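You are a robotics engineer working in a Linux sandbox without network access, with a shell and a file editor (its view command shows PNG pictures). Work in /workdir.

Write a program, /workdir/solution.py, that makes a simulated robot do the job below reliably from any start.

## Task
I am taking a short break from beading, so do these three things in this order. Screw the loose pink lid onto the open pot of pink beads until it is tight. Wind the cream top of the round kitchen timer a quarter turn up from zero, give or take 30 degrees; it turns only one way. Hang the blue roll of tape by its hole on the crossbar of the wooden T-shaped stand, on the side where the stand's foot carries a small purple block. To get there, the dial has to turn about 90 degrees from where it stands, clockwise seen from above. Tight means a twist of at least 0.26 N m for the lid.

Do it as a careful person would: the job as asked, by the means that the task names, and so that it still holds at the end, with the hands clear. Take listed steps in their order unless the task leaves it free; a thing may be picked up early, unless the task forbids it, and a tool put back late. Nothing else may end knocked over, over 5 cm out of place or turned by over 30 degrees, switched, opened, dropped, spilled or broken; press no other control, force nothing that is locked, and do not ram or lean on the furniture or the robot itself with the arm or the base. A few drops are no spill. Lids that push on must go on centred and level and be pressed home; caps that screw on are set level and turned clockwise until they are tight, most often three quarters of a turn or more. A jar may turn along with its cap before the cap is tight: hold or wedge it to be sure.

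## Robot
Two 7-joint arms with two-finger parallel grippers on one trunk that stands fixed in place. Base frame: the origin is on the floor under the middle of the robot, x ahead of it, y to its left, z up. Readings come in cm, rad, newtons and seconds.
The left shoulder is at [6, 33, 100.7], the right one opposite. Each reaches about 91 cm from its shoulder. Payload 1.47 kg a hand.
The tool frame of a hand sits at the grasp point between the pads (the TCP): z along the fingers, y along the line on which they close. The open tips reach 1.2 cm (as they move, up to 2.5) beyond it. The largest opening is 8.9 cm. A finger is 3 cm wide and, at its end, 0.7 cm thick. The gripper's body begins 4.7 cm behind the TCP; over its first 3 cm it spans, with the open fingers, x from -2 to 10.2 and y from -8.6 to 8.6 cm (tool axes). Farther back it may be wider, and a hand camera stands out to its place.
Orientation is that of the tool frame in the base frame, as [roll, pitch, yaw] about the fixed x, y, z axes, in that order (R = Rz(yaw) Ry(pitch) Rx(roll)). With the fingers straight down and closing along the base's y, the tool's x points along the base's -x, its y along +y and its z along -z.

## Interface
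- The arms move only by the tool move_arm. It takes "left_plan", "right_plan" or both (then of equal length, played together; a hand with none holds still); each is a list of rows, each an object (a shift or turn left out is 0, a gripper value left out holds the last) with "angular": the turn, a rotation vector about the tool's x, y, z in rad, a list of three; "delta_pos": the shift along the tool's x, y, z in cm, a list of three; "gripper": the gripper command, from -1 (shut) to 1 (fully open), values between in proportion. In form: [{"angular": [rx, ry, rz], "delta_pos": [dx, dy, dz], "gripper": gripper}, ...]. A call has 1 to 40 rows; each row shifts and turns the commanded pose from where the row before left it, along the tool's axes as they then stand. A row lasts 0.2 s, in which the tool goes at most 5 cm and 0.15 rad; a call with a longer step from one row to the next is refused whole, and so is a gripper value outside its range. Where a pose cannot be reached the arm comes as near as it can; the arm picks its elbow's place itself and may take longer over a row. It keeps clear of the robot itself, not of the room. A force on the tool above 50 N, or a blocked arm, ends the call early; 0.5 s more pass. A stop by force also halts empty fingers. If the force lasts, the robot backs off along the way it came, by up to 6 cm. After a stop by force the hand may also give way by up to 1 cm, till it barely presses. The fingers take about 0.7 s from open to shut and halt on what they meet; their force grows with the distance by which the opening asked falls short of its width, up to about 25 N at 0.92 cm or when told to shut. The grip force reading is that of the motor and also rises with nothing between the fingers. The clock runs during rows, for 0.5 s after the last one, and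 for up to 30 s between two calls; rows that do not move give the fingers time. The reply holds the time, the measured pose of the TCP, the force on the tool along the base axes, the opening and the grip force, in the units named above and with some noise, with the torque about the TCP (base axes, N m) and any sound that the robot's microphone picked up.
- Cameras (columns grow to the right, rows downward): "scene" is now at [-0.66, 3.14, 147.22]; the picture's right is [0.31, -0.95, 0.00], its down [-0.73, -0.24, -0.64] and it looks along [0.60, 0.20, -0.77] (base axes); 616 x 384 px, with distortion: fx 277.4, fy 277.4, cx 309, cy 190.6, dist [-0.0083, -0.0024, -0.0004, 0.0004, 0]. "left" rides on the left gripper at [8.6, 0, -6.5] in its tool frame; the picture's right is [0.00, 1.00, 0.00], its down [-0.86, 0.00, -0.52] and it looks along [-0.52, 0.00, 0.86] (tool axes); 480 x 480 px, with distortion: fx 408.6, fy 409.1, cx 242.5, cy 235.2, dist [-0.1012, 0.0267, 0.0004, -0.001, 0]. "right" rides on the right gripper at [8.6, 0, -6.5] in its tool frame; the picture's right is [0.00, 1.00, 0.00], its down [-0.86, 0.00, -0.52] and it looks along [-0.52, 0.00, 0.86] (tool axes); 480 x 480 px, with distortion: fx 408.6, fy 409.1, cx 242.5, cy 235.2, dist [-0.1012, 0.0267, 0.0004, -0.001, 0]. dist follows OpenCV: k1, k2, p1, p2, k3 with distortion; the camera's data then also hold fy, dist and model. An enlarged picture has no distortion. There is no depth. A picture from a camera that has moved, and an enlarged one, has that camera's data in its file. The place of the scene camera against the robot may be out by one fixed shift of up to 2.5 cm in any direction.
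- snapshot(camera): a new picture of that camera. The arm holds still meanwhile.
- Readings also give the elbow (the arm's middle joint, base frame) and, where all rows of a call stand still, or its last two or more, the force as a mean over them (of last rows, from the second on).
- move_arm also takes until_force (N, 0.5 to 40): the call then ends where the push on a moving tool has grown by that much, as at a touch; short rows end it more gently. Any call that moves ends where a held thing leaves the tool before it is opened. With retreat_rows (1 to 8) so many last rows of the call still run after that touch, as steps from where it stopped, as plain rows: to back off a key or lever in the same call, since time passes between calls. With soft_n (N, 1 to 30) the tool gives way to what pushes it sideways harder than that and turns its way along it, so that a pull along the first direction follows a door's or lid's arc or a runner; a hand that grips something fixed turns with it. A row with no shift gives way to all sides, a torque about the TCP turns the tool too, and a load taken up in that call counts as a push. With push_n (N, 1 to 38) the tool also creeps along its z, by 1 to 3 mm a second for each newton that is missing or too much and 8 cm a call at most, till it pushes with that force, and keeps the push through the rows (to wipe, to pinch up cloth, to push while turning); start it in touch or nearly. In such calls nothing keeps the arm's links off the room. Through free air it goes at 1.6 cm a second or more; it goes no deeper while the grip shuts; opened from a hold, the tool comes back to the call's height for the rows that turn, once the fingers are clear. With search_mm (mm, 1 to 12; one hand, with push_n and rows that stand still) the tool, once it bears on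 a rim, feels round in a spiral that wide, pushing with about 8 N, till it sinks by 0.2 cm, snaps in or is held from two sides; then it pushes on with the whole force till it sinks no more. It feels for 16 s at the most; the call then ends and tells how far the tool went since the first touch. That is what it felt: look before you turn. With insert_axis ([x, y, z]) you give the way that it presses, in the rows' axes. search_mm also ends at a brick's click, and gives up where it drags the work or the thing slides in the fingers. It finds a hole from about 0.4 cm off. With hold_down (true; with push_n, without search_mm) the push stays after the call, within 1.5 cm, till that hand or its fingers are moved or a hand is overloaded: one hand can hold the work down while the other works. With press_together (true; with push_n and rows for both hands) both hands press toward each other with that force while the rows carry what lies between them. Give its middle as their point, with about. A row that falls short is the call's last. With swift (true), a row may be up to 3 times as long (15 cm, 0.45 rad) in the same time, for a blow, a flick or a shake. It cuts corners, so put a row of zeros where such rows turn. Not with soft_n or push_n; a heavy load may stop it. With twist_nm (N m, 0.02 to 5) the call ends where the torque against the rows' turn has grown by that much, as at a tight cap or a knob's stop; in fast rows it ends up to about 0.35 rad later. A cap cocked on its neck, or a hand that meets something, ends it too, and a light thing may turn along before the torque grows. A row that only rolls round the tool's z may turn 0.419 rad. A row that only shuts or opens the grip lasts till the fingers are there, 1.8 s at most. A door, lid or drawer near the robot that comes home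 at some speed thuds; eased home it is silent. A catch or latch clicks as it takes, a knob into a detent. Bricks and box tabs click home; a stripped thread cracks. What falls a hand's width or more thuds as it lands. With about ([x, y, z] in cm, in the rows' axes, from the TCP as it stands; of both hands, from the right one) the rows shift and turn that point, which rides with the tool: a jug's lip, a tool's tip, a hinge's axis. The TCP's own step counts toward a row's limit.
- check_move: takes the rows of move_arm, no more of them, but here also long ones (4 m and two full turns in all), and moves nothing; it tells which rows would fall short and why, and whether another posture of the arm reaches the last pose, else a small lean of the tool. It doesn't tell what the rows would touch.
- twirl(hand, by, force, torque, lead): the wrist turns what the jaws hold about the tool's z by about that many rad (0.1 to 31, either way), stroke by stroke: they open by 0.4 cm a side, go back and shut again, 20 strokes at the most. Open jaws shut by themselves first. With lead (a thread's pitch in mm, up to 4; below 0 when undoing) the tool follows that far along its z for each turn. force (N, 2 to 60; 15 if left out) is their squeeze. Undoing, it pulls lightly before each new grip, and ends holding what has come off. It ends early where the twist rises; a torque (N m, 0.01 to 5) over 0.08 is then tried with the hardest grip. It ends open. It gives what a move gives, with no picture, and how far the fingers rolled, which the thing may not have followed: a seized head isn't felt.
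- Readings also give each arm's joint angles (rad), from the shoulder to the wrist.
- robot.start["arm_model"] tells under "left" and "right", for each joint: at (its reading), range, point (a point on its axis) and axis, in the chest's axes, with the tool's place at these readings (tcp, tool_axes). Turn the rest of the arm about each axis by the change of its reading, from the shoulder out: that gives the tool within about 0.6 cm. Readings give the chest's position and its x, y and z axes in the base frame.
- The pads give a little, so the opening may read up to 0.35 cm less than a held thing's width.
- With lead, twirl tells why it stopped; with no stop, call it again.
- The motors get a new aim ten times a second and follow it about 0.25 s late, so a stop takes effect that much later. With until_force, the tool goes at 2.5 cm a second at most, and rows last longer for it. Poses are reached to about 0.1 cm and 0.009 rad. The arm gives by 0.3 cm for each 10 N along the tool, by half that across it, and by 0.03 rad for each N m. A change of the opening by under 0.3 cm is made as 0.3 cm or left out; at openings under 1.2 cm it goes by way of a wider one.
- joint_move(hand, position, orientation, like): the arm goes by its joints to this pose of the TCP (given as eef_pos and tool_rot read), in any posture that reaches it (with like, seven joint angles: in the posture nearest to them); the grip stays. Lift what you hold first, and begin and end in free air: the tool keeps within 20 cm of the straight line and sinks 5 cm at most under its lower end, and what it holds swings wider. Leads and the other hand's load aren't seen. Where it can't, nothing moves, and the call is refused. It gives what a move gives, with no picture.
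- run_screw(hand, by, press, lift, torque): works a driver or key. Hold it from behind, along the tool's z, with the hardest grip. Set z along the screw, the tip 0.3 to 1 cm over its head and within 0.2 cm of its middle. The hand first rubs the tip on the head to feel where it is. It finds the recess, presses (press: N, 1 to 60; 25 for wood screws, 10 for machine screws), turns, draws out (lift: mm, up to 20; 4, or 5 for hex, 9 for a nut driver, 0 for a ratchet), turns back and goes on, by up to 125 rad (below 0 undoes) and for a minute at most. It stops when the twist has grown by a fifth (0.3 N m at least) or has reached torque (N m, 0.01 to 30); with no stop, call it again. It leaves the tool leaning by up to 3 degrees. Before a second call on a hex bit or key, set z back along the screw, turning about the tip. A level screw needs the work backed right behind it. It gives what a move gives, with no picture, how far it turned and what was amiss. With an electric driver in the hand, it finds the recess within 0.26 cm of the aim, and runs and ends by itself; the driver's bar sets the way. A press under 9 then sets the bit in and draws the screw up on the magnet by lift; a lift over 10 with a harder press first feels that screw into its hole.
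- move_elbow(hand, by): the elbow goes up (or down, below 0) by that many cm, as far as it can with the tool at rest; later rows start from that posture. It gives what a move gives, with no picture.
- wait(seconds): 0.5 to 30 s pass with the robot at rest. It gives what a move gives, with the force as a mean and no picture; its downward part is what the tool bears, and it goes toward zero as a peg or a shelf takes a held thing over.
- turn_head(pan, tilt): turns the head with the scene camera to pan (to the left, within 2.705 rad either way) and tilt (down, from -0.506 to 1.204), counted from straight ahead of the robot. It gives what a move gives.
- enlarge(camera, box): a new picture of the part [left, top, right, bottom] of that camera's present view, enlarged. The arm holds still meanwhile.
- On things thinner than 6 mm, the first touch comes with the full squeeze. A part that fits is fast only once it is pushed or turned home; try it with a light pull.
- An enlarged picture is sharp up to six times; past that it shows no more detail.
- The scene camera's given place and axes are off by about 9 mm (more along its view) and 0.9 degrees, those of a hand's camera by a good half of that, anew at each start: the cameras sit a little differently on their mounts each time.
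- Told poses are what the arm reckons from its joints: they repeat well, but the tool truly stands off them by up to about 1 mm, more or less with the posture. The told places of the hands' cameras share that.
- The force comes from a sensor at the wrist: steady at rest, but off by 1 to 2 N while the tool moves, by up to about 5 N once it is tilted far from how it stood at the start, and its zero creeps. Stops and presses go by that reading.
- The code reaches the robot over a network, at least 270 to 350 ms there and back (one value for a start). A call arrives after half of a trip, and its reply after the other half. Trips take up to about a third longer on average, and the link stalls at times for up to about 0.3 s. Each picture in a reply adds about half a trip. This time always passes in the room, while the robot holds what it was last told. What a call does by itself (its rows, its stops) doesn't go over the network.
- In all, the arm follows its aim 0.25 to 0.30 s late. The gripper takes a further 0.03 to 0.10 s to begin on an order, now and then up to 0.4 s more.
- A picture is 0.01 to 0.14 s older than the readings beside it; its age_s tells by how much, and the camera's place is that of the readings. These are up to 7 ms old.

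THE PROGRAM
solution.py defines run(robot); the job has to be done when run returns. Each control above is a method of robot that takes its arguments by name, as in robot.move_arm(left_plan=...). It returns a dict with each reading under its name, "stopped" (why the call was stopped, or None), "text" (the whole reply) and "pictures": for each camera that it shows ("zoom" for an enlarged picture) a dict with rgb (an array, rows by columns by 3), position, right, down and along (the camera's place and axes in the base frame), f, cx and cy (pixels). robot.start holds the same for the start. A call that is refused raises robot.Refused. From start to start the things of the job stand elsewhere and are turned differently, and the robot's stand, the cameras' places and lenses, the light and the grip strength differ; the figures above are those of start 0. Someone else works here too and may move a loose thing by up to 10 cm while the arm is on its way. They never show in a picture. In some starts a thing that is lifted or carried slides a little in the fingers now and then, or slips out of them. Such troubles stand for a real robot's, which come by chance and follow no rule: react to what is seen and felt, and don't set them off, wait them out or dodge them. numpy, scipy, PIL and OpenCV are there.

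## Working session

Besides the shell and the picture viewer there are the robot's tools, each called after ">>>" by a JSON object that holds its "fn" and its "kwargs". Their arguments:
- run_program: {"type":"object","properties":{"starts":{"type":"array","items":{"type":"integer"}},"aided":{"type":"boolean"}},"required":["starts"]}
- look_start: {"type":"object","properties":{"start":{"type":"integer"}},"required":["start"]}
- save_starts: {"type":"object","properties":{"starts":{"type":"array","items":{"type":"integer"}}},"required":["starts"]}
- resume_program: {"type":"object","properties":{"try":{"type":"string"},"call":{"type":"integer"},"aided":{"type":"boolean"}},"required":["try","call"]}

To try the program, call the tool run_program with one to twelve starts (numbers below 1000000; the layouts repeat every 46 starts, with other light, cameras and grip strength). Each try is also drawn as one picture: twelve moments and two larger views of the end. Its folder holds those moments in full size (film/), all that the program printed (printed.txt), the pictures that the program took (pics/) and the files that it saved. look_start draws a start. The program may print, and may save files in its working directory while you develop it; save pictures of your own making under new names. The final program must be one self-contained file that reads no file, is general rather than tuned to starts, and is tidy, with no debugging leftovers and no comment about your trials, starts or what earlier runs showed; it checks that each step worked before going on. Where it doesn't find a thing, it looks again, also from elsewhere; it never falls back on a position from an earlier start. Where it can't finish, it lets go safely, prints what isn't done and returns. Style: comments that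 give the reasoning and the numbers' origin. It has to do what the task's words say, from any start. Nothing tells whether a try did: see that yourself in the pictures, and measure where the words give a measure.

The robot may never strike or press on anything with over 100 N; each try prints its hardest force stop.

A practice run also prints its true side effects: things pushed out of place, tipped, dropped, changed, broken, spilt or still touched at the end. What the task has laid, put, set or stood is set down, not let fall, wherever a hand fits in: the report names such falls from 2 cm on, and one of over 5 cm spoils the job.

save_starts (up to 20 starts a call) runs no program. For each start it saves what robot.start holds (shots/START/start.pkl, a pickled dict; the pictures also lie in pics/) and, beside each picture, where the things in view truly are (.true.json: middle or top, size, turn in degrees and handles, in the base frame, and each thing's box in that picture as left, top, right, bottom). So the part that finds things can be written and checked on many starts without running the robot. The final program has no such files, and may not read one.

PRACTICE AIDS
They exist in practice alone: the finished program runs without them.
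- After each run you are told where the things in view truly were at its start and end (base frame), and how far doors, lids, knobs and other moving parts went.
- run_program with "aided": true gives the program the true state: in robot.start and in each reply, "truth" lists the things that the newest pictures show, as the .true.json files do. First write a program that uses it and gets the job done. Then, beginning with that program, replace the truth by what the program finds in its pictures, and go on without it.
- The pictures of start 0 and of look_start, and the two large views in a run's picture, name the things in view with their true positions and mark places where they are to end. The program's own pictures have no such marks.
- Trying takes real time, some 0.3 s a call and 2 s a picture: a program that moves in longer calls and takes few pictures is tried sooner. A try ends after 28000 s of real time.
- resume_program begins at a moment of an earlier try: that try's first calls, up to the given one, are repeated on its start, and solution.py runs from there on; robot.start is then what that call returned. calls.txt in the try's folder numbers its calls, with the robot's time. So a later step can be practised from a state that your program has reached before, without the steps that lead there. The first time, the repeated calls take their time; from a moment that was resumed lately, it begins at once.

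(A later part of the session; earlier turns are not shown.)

View /workdir/runs/057_start522/film.png

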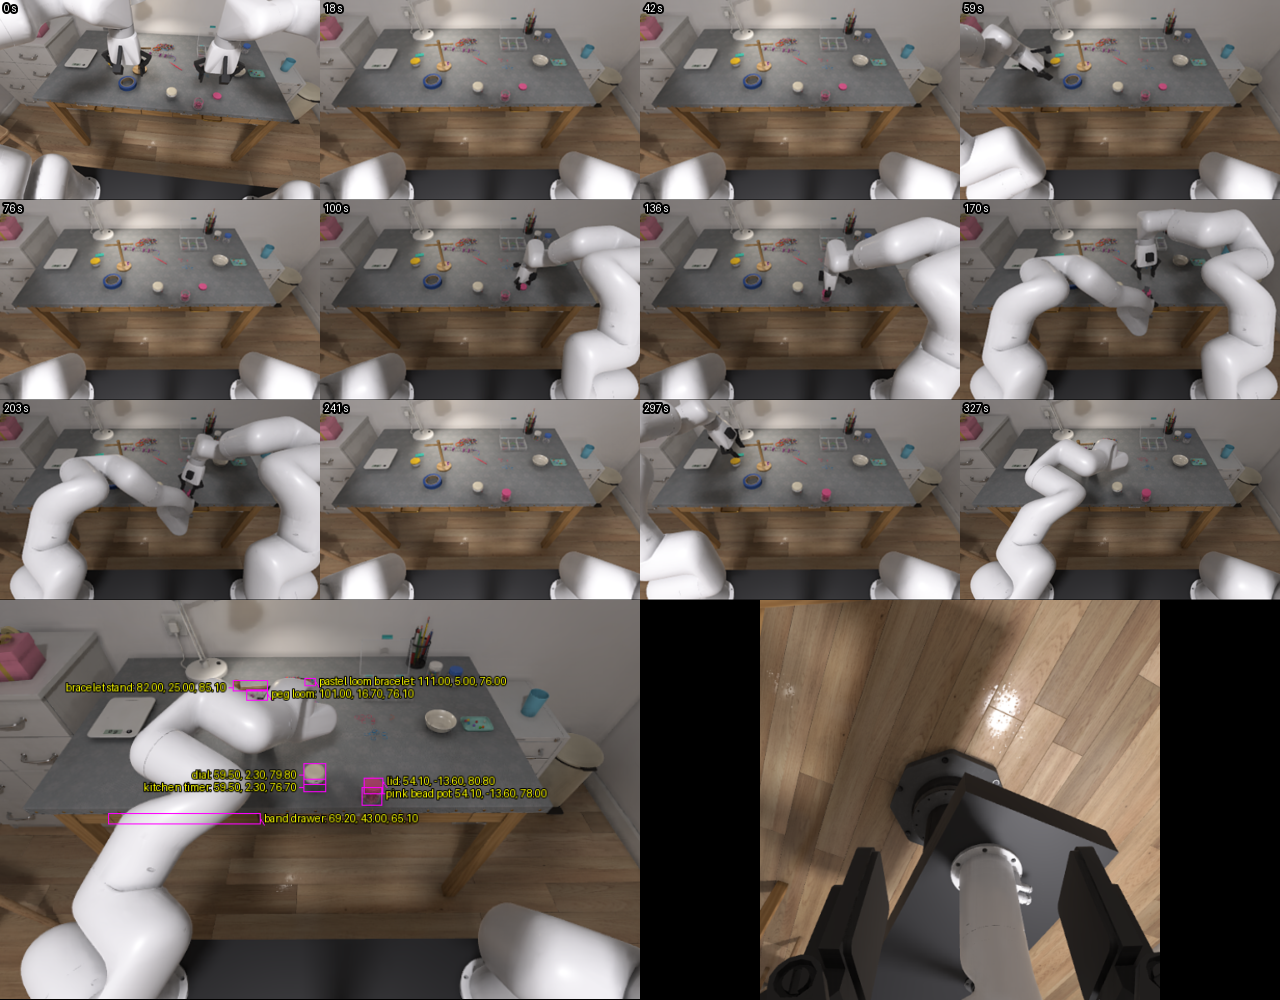

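```bash
cd /workdir; ./build.sh dev/spy.py; cat dev/spy.py; sed -n 1,135p src/f_job.py
```

```text
2153 solution.py


# ---- dev only
import pickle, os
_S=dict(truth={},n=0,now={},body=None)
def log(*a):
    with open('log.txt','a') as f: _print('%4.0f'%(_S['body'].state['time_s'] if _S['body'] else 0),*a,file=f)
_print=print
def print(*a): log('PRINT',*a); _print(*a)
np.set_printoptions(precision=2,suppress=True,linewidth=170)
def _take(rep):
    now={}
    for t in rep.get('truth',[]) or []:
        if t['name']=='lid' and abs(t['size'][0]-4.9)>0.3: continue
        now[t['name']]=t
    _S['truth'].update(now); _S['now']=now
def _true(name):
    T=_S['truth']
    try:
        if name=='stand':
            b=T["stand's bar"]; a=b['yaw']*DEG; p=np.array(b['top'])-5*level(a); return shift([p[0],p[1],TABLE])@turn([0,0,a])
        c=T[{'pot':'pink bead pot','closed pot':'pink bead pot','lid':'lid','timer':'dial','tape':'masking tape'}[name]]['centre']
        return shift([c[0],c[1],c[2]-0.6 if name=='lid' else TABLE])
    except KeyError: return shift([0,0,0.])
def _wrap(cls,name,after):
    f=getattr(cls,name)
    def g(s,*a,**k):
        r=f(s,*a,**k); after(s,r,*a,**k); return r
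    setattr(cls,name,g)
def _call(s,r,control,**k):
    _S['body']=s; _S['n']+=1
    if r.get('pictures'): _take(r)
    if r.get('stopped'): log('  stop',control,str(r['stopped'])[:70],{x:y for x,y in k.items() if 'plan' not in x})
    for l in r.get('text','').split('\n'):
        if any(w in l for w in ('sound','heard','microphone','click','thud','tick','crack')): log('  SOUND',l[:120])
_wrap(Body,'call',_call)
def _shot(s,v,*a):
    v.n=_S['n']; side=v.camera
    pickle.dump(dict(rgb=np.clip(v.rgb,0,255).astype(np.uint8),pic=_S['pic'],cam=side,mount=s.mounts[side],truth=_S['truth'],now=_S['now'],tool=None if side=='scene' else s.body.pose(side)) if 0 else dict(pic=_S['pic'],cam=side,mount=s.mounts[side],truth=_S['truth'],now=_S['now'],tool=None if side=='scene' else s.body.pose(side)),open('p%03d_%s.pkl'%(v.n,side),'wb'))
_vi=View.__init__
def _vi2(s,picture,*a): _S['pic']=picture; _vi(s,picture,*a)
View.__init__=_vi2
_wrap(Eyes,'snapshot',_shot); _wrap(Eyes,'enlarged',_shot)
_measure=measure
def measure(view,name,guess,span,doubt):
    s=_measure(view,name,guess,span,doubt); T=_true(name); e=(origin(s.frame)-origin(T))[:2]
    if name=='tape' and s.frame[2,2]<0.9999 and s.share>0.3: t=_S['truth'].get('masking tape',{}); log('FALLEN %.2f'%s.share,carry(s.frame,1.25*UP[None])[0]-t.get('centre',0),'tilt %.0f'%(np.arccos(s.frame[2,2])/DEG),t.get('tilt'))
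    if s.share<0.2 and view.camera=='scene': return s
    log('  see',view.n,view.camera,name.replace(' ','_'),'%.2f'%s.share,e,'moved %.1f'%length((origin(s.frame)-origin(guess))[:2]),'yaw %.0f'%((rotvec_of(inverse(T)@s.frame)[2]/DEG+90)%180-90) if name=='stand' else '')
    return s
_wrap(Job,'note',lambda s,r,name,si: name=='stand' and (log('    purple',si.views[0].camera,None if toward_purple(si.views[0],si.frame) is None else '%.0f'%((heading_of(s.purple)-heading_of(_true('stand')[:,0]))/DEG%360)),s.purple is not None and (s.things['stand'][:,0]@_true('stand')[:,0]<0) and log('WRONG SIDE')))
_wrap(Eyes,'calibrate',lambda s,r,side,name,*a: log('calib',side,origin(r)-origin(_true(name)),origin(s.mounts[side]),rotvec_of(s.mounts[side])/DEG))
_wrap(Eyes,'align_head',lambda s,r,*a: log('align',origin(s.mounts['scene']),rotvec_of(s.mounts['scene'])/DEG))
_wrap(Eyes,'table',lambda s,r,things: pickle.dump((r.from_clutter.astype(np.float16),r.from_unusable.astype(np.float16),things),open('table.pkl','wb')))
def _held(s,r,view,name,guess,tips):
    t=_S['truth'].get({'lid':'lid','tape':'masking tape'}[name],{}); h=(0.6 if name=='lid' else 1.25)*UP[None]
    log('held',view.n,name,'%.2f'%r.share,'slid',carry(r.frame,h)[0]-carry(guess,h)[0],'tipped %.1f'%(np.arccos(min(1,r.frame[:,2]@guess[:,2]))/DEG),'err',carry(r.frame,h)[0]-t.get('centre',0),'tilt %.1f true'%(np.arccos(abs(r.frame[2,2]))/DEG),t.get('tilt'))
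_wrap(Eyes,'held',_held)
_best=best_of
def best_of(view,name,frames,freedom,margin=0.5):
    r=_best(view,name,frames,freedom,margin); _S['best']=r; return r
_wrap(Eyes,'tape_hangs',lambda s,r,stand: log('hangs',_S['n'],r,'%.2f'%_S['best'].share,carry(inverse(stand),np.array([_S['truth'].get('masking tape',{}).get('centre',[0,0,0])]))[0]))
def _rows(s,r,side,rows,**k):
    if 'search_mm' in k: log('SEARCH',r)
    if 'push_n' in k or 'until_force' in k and k['until_force']<4: log('  at',side,origin(s.pose(side)),k)
    if _S.get('dial'): _S['dial'].append(round(float(s.force(side)[2]),1))
_wrap(Body,'rows',_rows)
_td=Job.turn_dial
def _td2(s,side,a):
    _S['dial']=[round(float(s.body.force(side)[2]),1)]; _td(s,side,a); log('dial forces',_S.pop('dial'))
Job.turn_dial=_td2
_wrap(Body,'grasp',lambda s,r,side,w,name: log('grasp',side,name,s.gap(side),s.state[side+'_grasp_force']))
_tw=Body.twist
def _tw2(s,side,c):
    r=_tw(s,side,c); _S.setdefault('tw',[]).append(round(float(r),2)); return r
Body.twist=_tw2
_wrap(Job,'turn_lid',lambda s,r,*a: log('stroke',_S.pop('tw'),s.body.force('right')))
_wrap(Job,'turn_dial',lambda s,r,side,a: log('wound',side,round(s.dial()/DEG),'stroke %.0f'%(a/DEG),'lean %.0f'%(np.arccos(-s.body.pose(side)[2,2])/DEG),s.body.joints(side)))
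_wrap(Job,'move_thing',lambda s,r,n,t: log(n.upper(),'MOVED',t,'home',s.pot_home))
_wrap(Job,'put_lid_on',lambda s,r: log('lid on; pot yaw',_S['truth']['pink bead pot']['yaw'] if _S['truth'] else 0))
_wrap(Job,'attempt',lambda s,r,step,what,*a: log('==',what,r,{k:_S['truth'][k].get('yaw') for k in ('pink bead pot','kitchen timer') if k in _S['truth']},_S['truth'].get('dial',{}).get('now')))
_plan=plan_tape
def plan_tape(*a):
    p=_plan(*a); log('tape plan',origin(p.carry@inverse(p.grasp)).round().tolist()); return p


# --------------------------------------------------------------------------- the job

THINGS = ("stand", "pot", "lid", "timer", "tape")
# From 48 cm up a hand's camera sees 28 cm to each side, so these cover all within the arms' reach.
LOOKOUTS = (("right", vec(52, -26, TABLE)), ("left", vec(52, 26, TABLE)),
            ("right", vec(72, -14, TABLE)), ("left", vec(72, 14, TABLE)))


class Job:
    """The steps of the job, and what is known of the table's state."""

    def __init__(self, robot):
        self.body = Body(robot)
        self.arms = self.body.arms
        self.things = {}
        self.eyes = Eyes(self.body, self.things)
        self.table = None
        self.purple = None       # the way from the stand's post to its purple block
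        self.lid_on = False
        self.pot_home = None
        self.rings_at = 0.0      # the time at which the timer will have run down
        self.way_back = {}       # for a hand that carries something: waypoints to set it down by
        self.undone = []

    # ----- keeping track of things

    def room(self, side):
        other = "left" if side == "right" else "right"
        # Until its camera is aligned, the head misplaces things by up to 4 cm.
        return Room(self.things, self.table, self.body.bulk(other), 0.0 if self.table else 3.0)

    def place(self, name):
        return origin(self.things[name])

    def note(self, name, sighting):
        """Take a sighting as the thing's place.  The stand looks the same from both ends but for
        the purple block, which is often hidden, so the way to that is remembered."""
        self.things[name] = frame = sighting.frame
        if name == "stand":
            purple = toward_purple(sighting.views[0], frame)
            self.purple = self.purple if purple is None else purple
            if self.purple is not None and frame[:3, 0] @ self.purple < 0:
                self.things[name] = frame @ turn(vec(0, 0, math.pi))

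    def find(self, overview, name):
        """Search a picture for a thing; gives whether its place is known from that."""
        if name == "lid" and self.lid_on:
            return True
        last_seen = self.things.get(name)
        sighting = self.eyes.search(overview, self.model(name, self.lid_on), last_seen)
        if name == "pot" and not (sighting and sighting.share > Eyes.SURE):
            # After a mishap the lid may be on the pot, or off it, against expectation.
            other = self.eyes.search(overview, self.model(name, not self.lid_on), last_seen)
            if other and other.share > Eyes.SURE:
                sighting, self.lid_on = other, not self.lid_on
                self.things.pop("lid", None)
        if sighting:
            self.note(name, sighting)
        return sighting is not None

    @staticmethod
    def model(name, lid_on):
        return "closed pot" if name == "pot" and lid_on else name

    def survey(self, *needed):
        """Look for all things with the head; for needed ones that it misses, also with the
        hands' cameras from high over the table."""
        self.park("left", "right")
        overview = self.eyes.snapshot("scene")
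        missing = [name for name in THINGS if not self.find(overview, name) and name in needed]
        # At a lean of -30 degrees, the hand's camera looks straight down.
        heading, lean = options(HEADINGS, np.array([-30, -15, 0]) * DEG)
        last_seen = [self.place(name) for name in missing if name in self.things]
        nearest_first = sorted(LOOKOUTS, key=lambda at: sum(length(at[1] - p) for p in last_seen))
        for side, spot in nearest_first:
            if not missing:
                return
            views = route_of(viewing(spot, heading, lean, 48.0))
            _, posture = choose(self.arms[side], views, 3 * lean, self.room(side),
                                hand_balls(FULL_GAP), "look from above")
            self.body.travel(side, posture, self.room(side))
            overview = self.eyes.snapshot(side)
            missing = [name for name in missing if not self.find(overview, name)]
            self.park(side)
        if missing:
            raise Unfinished(f"can't find the {missing[0]}")

    def look(self, side, name):
        """Measure a thing with the hand's camera; gives how far it is from where it was."""
        before = self.place(name)
        sighting = self.eyes.close_up(side, self.model(name, self.lid_on), self.things[name])
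        if sighting is None:
            raise Unfinished(f"the {name} is not seen where it should be")
        self.note(name, sighting)
        return length(self.place(name) - before)

    # ----- getting about

    def leave_start(self):
        """Nothing is known of the table yet, so both hands go aside at their greatest height."""
        for side, outward in (("left", 1), ("right", -1)):
            start = self.body.pose(side)
            high = raised(start, max(112 - start[2, 3], 0))
            aside = swung(shift(vec(34, 50 * outward, high[2, 3]) - origin(high)) @ high,
                          vec(34, 50 * outward, 0), 0.6 * outward)
            self.body.follow(side, [high, aside])
        # Tilted by 0.9 rad, the head has all of the table within the arms' reach in view.
        self.body.call("turn_head", pan=0.0, tilt=0.9)

    def park(self, *sides):
        """Take hands out of the head camera's view, beside their own shoulders."""
        for side in sides:
            outward = 1 if side == "left" else -1
            goal = hand_pose(vec(24, 62 * outward, 112), 60 * DEG * outward)
            if length(origin(self.body.pose(side)) - origin(goal)) > 2.0:
                _, posture = choose(self.arms[side], route_of(goal), 0, Room({}),
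                                    hand_balls(FULL_GAP), "park")
                posture[6] = np.clip(self.body.joints(side)[6], -2.0, 2.0)
                self.body.travel(side, posture, self.room(side))

    def approach(self, side, name, routes_for, costs, gap, room=None):
        """Go to the start of the best of the routes and look at the thing from there.  Someone
        may have moved it meanwhile, so this goes on until it is seen where the hand is.
        Gives the route's index."""
        arm, balls, too_tight = self.arms[side], hand_balls(gap), 0.0
        for _ in range(4):
            others, routes = (room or self.room(side)).without(name), routes_for(self.place(name))
            cost = too_tight + (costs(self.place(name)) if callable(costs) else costs)
            best, posture = choose(arm, routes, cost, others, balls, f"work on the {name}")
            if abs(self.body.gap(side) - gap) > 0.3:
                self.body.grip(side, gap)
            self.body.travel(side, posture, self.room(side))
            moved = self.look(side, name)
```

>>> {"fn": "run_program", "kwargs": {"starts": [522], "aided": true}}

```text
start 522: the program ran to its end; ended at 377 s after 216 calls; force stops 0; side effects: none; picture: runs/058_start522/film.png
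truly, at the start (base frame, cm): pink bead pot middle [54.4, -13.3, 78.0], turned -159.0 degrees; dial middle [59.7, 1.9, 79.8], turned to 0.0 degrees (shut 0.0, open 355.0); masking tape middle [67.3, 29.9, 76.2], turned 109.0 degrees; stand's bar top [82.5, 20.0, 92.8], turned -84.0 degrees; kitchen timer middle [59.7, 1.9, 76.7], turned -44.0 degrees; lid middle [63.0, -25.0, 75.6], turned -90.0 degrees
truly, at the end (base frame, cm): pink bead pot middle [54.8, -13.7, 78.0], turned -167.0 degrees; dial middle [59.6, 2.3, 79.8], turned to 86.3 degrees (shut 0.0, open 355.0); masking tape middle [82.5, 19.7, 89.0], turned 164.0 degrees; stand's bar top [82.5, 20.0, 92.8], turned -84.0 degrees
truly, parts that move: dial turns from 0 (shut) to 355 (open) degrees: 0 at the start, 0 to 101.7 on the way, 86.3 at the end; tool drawer slides from 0 (shut) to 280 (open) mm: 0 at the start, 0 to 0 on the way, 0 at the end; band drawer slides from 0 (shut) to 280 (open) mm: 0 at the start, 0 to 0 on the way, 0 at the end
The lid is tight: it bore 0.41 N m.
While trying to hang up the tape: the tape is not seen where it should be.
All is done.
```

```bash
cd /workdir; tail -45 runs/058_start522/log.txt; sed -n 470,500p src/f_job.py; cat src/e_plans.py | sed -n '/def hanging_route/,$p'
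```

```text
 225 PRINT The lid is tight: it bore 0.41 N m.
 225 == screw the lid tight True {'pink bead pot': -167.0, 'kitchen timer': -44.0} 0.0
 225 == put the pot back True {'pink bead pot': -167.0, 'kitchen timer': -44.0} 0.0
 229   see 135 scene stand 0.89 [-0.03  0.1 ] moved 0.0 yaw -0
 229     purple scene 25
 229   see 136 scene closed_pot 1.00 [ 0.02 -0.08] moved 0.3 
 229   see 137 scene timer 0.92 [ 0.06 -0.07] moved 0.0 
 229   see 138 scene tape 0.75 [-0.11 -0.06] moved 0.0 
 241   see 142 left timer 1.00 [0.05 0.28] moved 0.4 
 249 grasp left timer 6.15 26.6
 264 dial forces [-0.2, 2.1, 5.3, 9.2, 13.4, 14.4, 13.4, 13.3, 12.0, 1.9, -0.2]
 264 wound left 101 stroke 102 lean 1 [ 0.26  0.71  0.34  1.53 -0.25  0.96 -0.2 ]
 270   see 157 left timer 1.00 [0.03 0.17] moved 0.3 
 270 == wind the timer True {'pink bead pot': -167.0, 'kitchen timer': -48.0} 96.9
 274 hangs 161 False 0.01 [ -6.29 -14.08   1.2 ]
 274   see 163 scene stand 0.89 [-0.03  0.1 ] moved 0.0 yaw -0
 274     purple scene 25
 274   see 164 scene closed_pot 1.00 [ 0.03 -0.08] moved 0.0 
 274   see 165 scene timer 0.92 [ 0.03 -0.1 ] moved 0.3 
 274   see 166 scene tape 0.77 [-0.11 -0.06] moved 0.0 
 283   see 169 left stand 0.84 [-0.04  0.26] moved 0.2 yaw 0
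 283     purple left 17
 285 tape plan [[67.0, 30.0, 83.0], [61.0, 22.0, 85.0], [69.0, 15.0, 89.0], [83.0, 14.0, 92.0]]
 299   see 175 left tape 1.00 [0.02 0.16] moved 0.2 
 301   see 177 left tape 0.54 [-0.04  0.14] moved 6.2 
 301 PRINT While trying to hang up the tape: the tape is not seen where it should be.
 309 hangs 182 False 0.00 [-10.13  -9.18   1.2 ]
 309   see 184 scene stand 0.90 [-0.04  0.11] moved 0.2 yaw -0
 309     purple scene 25
 309   see 185 scene closed_pot 1.00 [ 0.03 -0.08] moved 0.0 
 309   see 186 scene timer 0.93 [ 0.03 -0.1 ] moved 0.0 
 309   see 187 scene tape 0.75 [-0.11 -0.06] moved 6.0 
 324   see 192 left stand 0.84 [-0.02  0.23] moved 0.1 yaw 0
 324     purple left 17
 326 tape plan [[72.0, 34.0, 83.0], [65.0, 26.0, 85.0], [70.0, 16.0, 89.0], [83.0, 13.0, 92.0]]
 340   see 198 left tape 1.00 [0.02 0.12] moved 0.2 
 343   see 200 left tape 0.89 [0.01 0.14] moved 0.0 
 348 grasp left tape 2.21 26.9
 354 held 204 tape 0.64 slid [ 0.05  0.14 -0.05] tipped 0.1 err [ 0.03  0.28 -0.04] tilt 89.9 true 91
 364   stop move_arm stopped in row 7 (left hand): the force on the tool changed by as much {'until_force': 2.5}
 364   at left [77.88 19.16 87.37] {'until_force': 2.5}
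 376 hangs 216 True 0.77 [ 5.53 -0.06 14.  ]
 376 == hang up the tape True {'pink bead pot': -167.0, 'kitchen timer': -48.0} 86.3
 376 == clear the hands True {'pink bead pot': -167.0, 'kitchen timer': -48.0} 86.3
 376 PRINT All is done.
            pressed = body.pose(side)
            centre = origin(pressed @ axis)
            arc = [swung(pressed, centre, -angle / pieces * k / 4) for k in range(1, 5)]
            stopped = body.follow(side, arc, rest=2)
            turned = -rotvec_of(body.pose(side) @ inverse(pressed))[2]
            self.rings_at = body.state["time_s"] + (self.dial() + turned) / RUN_BACK
            if stopped or turned < angle / pieces / 2:
                raise Unfinished("the hand did not get round while winding")
        body.follow(side, [raised(body.pose(side), depth - 0.1)])
        body.grip(side, TIMER_GAP)

    # ----- the tape

    def inspect_stand(self):
        """Measure the stand from above, and from further sides while the block stays hidden."""
        heading, lean = options(HEADINGS, np.array([-10, 5, 20]) * DEG)
        costs = np.abs(lean + 10 * DEG)

        def routes_for(stand):
            return route_of(viewing(stand + 9 * UP, heading, lean, 34.0))

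        for _ in range(4):
            best = self.approach("left", "stand", routes_for, costs, FULL_GAP)
            if self.purple is not None:
                return
            costs += 5 * (np.cos(heading - heading[best]) > 0.5)
        raise Unfinished("the purple block is not to be seen")

    def pick_tape(self):
        """Take the tape to the end of the bar; gives the plan by which that was done."""
        body, arm = self.body, self.arms["left"]
def hanging_route(stand, ways, grasp):
    """Before the bar's end, threaded on, lowered onto the bar, fingers drawn out, and away.

    The bar goes through the hole 0.6 cm off its middle, away from the finger that is in it.
    The tape will swing to under the top of its hole, so one that leans outward goes farther in.
    """
    normal = ways[..., :3, 2]
    pitch = np.abs(normal[..., 2])
    sag = TAPE_HOLE * np.sqrt(1 - pitch ** 2) - TAPE_WIDTH / 2 * pitch - BAR_RADIUS
    depth = HANG_AT + 0.8 * np.minimum(TAPE_HOLE * normal[..., 0] * normal[..., 2], 0)

    def at(distance, drop, aside):
        middle = shift(vec(distance, 0, BAR_HEIGHT - drop))
        return stand @ middle @ ways @ shift(vec(aside, 0, -TAPE_WIDTH / 2)) @ grasp

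    skew = TAPE_RADIUS * length(normal[..., 1:])
    lowered = at(depth, sag, 0)
    way_out = ways[..., :3, np.argmin(grasp[:3, 2])]      # the tape's axis nearest the fingers'
    drawn = shift(3.2 * way_out @ stand[:3, :3].T) @ lowered
    return route_of(at(BAR_REACH + 3.0 + skew, 0, 0.6), at(depth, 0, 0.6), lowered, drawn,
                    backed(drawn, 6.0))


def hanging_penalties(arm, q, routes, room, grasp):
    """Play the hanging routes from the postures q: the tape held, then the hand open."""
    threading, q = play(arm, q, routes[:, :2], room, with_tape(grasp))
    return threading + play(arm, q, routes[:, 1:], room, hand_balls(RELEASE_GAP))[0]


def final_hanging(arm, q, grasp, room):
    """The hanging route for an arm that holds the tape near the bar's end, in posture q: the
    nearest one, which is the planned one unless something has shifted, or else the best of many."""
    ways, costs = hanging_ways(HEADINGS)
    routes = hanging_route(room.things["stand"], ways, grasp)
    leads = route_of(arm.pose(q[None])[0], routes[:, 0])
    for count in (1, 100):
        near = np.argsort(duration(leads))[:count]
        leading, q_before = play(arm, np.tile(q, (count, 1)), leads[near], room, with_tape(grasp))
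        total = (leading + hanging_penalties(arm, q_before, routes[near], room, grasp)
                 + costs[near] + 2 * duration(leads[near]))
        if np.isfinite(total.min()):
            return routes[near[np.argmin(total)]]
    raise Unfinished("found no way to thread the tape as it is held")


def laid_flat(tape, height):
    tilt = np.arccos(np.minimum(tape[..., 2, 2], 1))
    flat = turn(unit(np.cross(tape[..., :3, 2], UP)) * tilt[..., None]) @ tape
    flat[..., :3, 3] = origin(tape) * (1, 1, 0) + (TABLE + height) * UP
    return flat


def tape_routes(before, lying, room):
    """Ways for the tape from the bar's end back to where it lies, as its frames, with costs.

    A roll that drops from a height can land on its rim and run off the table.  So it should
    cross the table flat and low and rise beside the bar; each cm up high costs 0.15.  Where
    there is no room for that it goes straight, round the stand or over it.
    """
    stand, place = room.things["stand"], origin(lying[0])
    for part, out in ((0, 2), (0, 7), (0.4, 3), (0.7, 0)):
        spot = shift(out * stand[:3, 0]) @ laid_flat(between(before, lying, part), LOW_CARRY)
        line = np.concatenate([track(place, origin(spot)), track(origin(spot), origin(before))], 1)
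        high = length((origin(before) - origin(spot))[:, :2])
        yield (route_of(before, spot, raised(lying, LOW_CARRY)),
               np.where(clear(room.table.to_clutter(line), TAPE_RADIUS, [0]), 0.15 * high, np.inf))
    lifted, top = raised(lying, 8.0), TABLE + POST_HEIGHT + 8.0
    around = shift(10 * unit((origin(between(before, lifted, 0.5)) - origin(stand)) * (1, 1, 0)))
    for via in ([between(before, lifted, 0.5)],
                [around @ between(before, lifted, part) for part in (0.35, 0.8)],
                [raised(T, top - T[..., 2, 3]) for T in (before, lifted)]):
        route = route_of(before, *via, lifted)
        yield route, 0.15 * length(np.diff(origin(route), axis=1)).sum(-1)


def duration(routes):
    """Seconds that routes take at the rows' top speed."""
    steps = inverse(routes[:, :-1]) @ routes[:, 1:]
    return np.maximum(length(origin(steps)) / 20, length(rotvec_of(steps)) / 0.7).sum(-1)


@dataclass
class TapePlan:
    """How the left hand takes the tape, in one grasp, from the table to the bar."""
    posture: np.ndarray      # at the look before the pick
    pick: np.ndarray         # the tool's pose at the pick, in the frame of the lying tape
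    grasp: np.ndarray        # the same, counted from the gripped place on the wall
    carry: np.ndarray        # waypoints from the lifted tape to the bar's end
    way: np.ndarray          # one of hanging_ways

    def carrying(self, tape):
        pick = tape @ self.pick
        return [raised(pick, self.carry[0, 2, 3] - pick[2, 3]), *self.carry[1:]]

    def works(self, arm, q, tape, room):
        """Whether the arm can go through with it from the posture q."""
        pick, carrying = tape @ self.pick, self.carrying(tape)
        picking = route_of(arm.pose(q[None])[0], backed(pick, 6.0), pick, carrying[0])
        first, q = play(arm, q[None], picking, room, hand_balls(PICK_GAP))
        second, q = play(arm, q, route_of(*carrying), room, with_tape(self.grasp))
        hanging = hanging_route(room.things["stand"], self.way, self.grasp)
        return np.isfinite(first + second + hanging_penalties(arm, q, hanging, room, self.grasp))[0]


def plan_tape(arm, tape, room):
    """Search in steps of 30 degrees round the tape, and if need be between them."""
    plan = (best_tape_plan(arm, tape, room, HEADINGS[::2])
            or best_tape_plan(arm, tape, room, HEADINGS[1::2]))
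    if plan is None:
        raise Unfinished("found no way to bring the tape to the bar")
    return plan


def best_tape_plan(arm, tape, room, angles):
    """Find the hanging first, as it has the least room, and then work back to the pick."""
    (ways, way_costs), least, plan = hanging_ways(angles), np.inf, None
    for grasp, grasp_cost in tape_grasps(tape):
        routes = hanging_route(room.things["stand"], ways, grasp)
        q, which = postures(arm, routes[:, 0])
        if not len(q):
            continue
        hanging = hanging_penalties(arm, q, routes[which], room, grasp) + way_costs[which]
        index, place = options(np.argsort(hanging)[:8], angles)
        before, lying = routes[which[index], 0] @ inverse(grasp), tape @ turn(vec(0, 0, place))
        for frames, risk in tape_routes(before, lying, room):
            costs = grasp_cost + hanging[index] + risk + 0.5 * duration(frames @ grasp)
            hopeful = np.flatnonzero(costs < least)
            if not len(hopeful):
                continue
            start, back, pick = index[hopeful], frames[hopeful] @ grasp, lying[hopeful] @ grasp
            carrying, q_lifted = play(arm, q[start], back, room, with_tape(grasp))
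            picking, q_look = play(arm, q_lifted, route_of(back[:, -1], pick, backed(pick, 12.0)),
                                   room, hand_balls(PICK_GAP))
            costs = costs[hopeful] + carrying + picking
            for i in np.argsort(costs)[:3]:
                found = TapePlan(q_look[i], inverse(tape) @ pick[i], grasp, back[i, ::-1],
                                 ways[which[start[i]]])
                if costs[i] < least and found.works(arm, found.posture, tape, room):
                    least, plan = costs[i], found
    return plan
```

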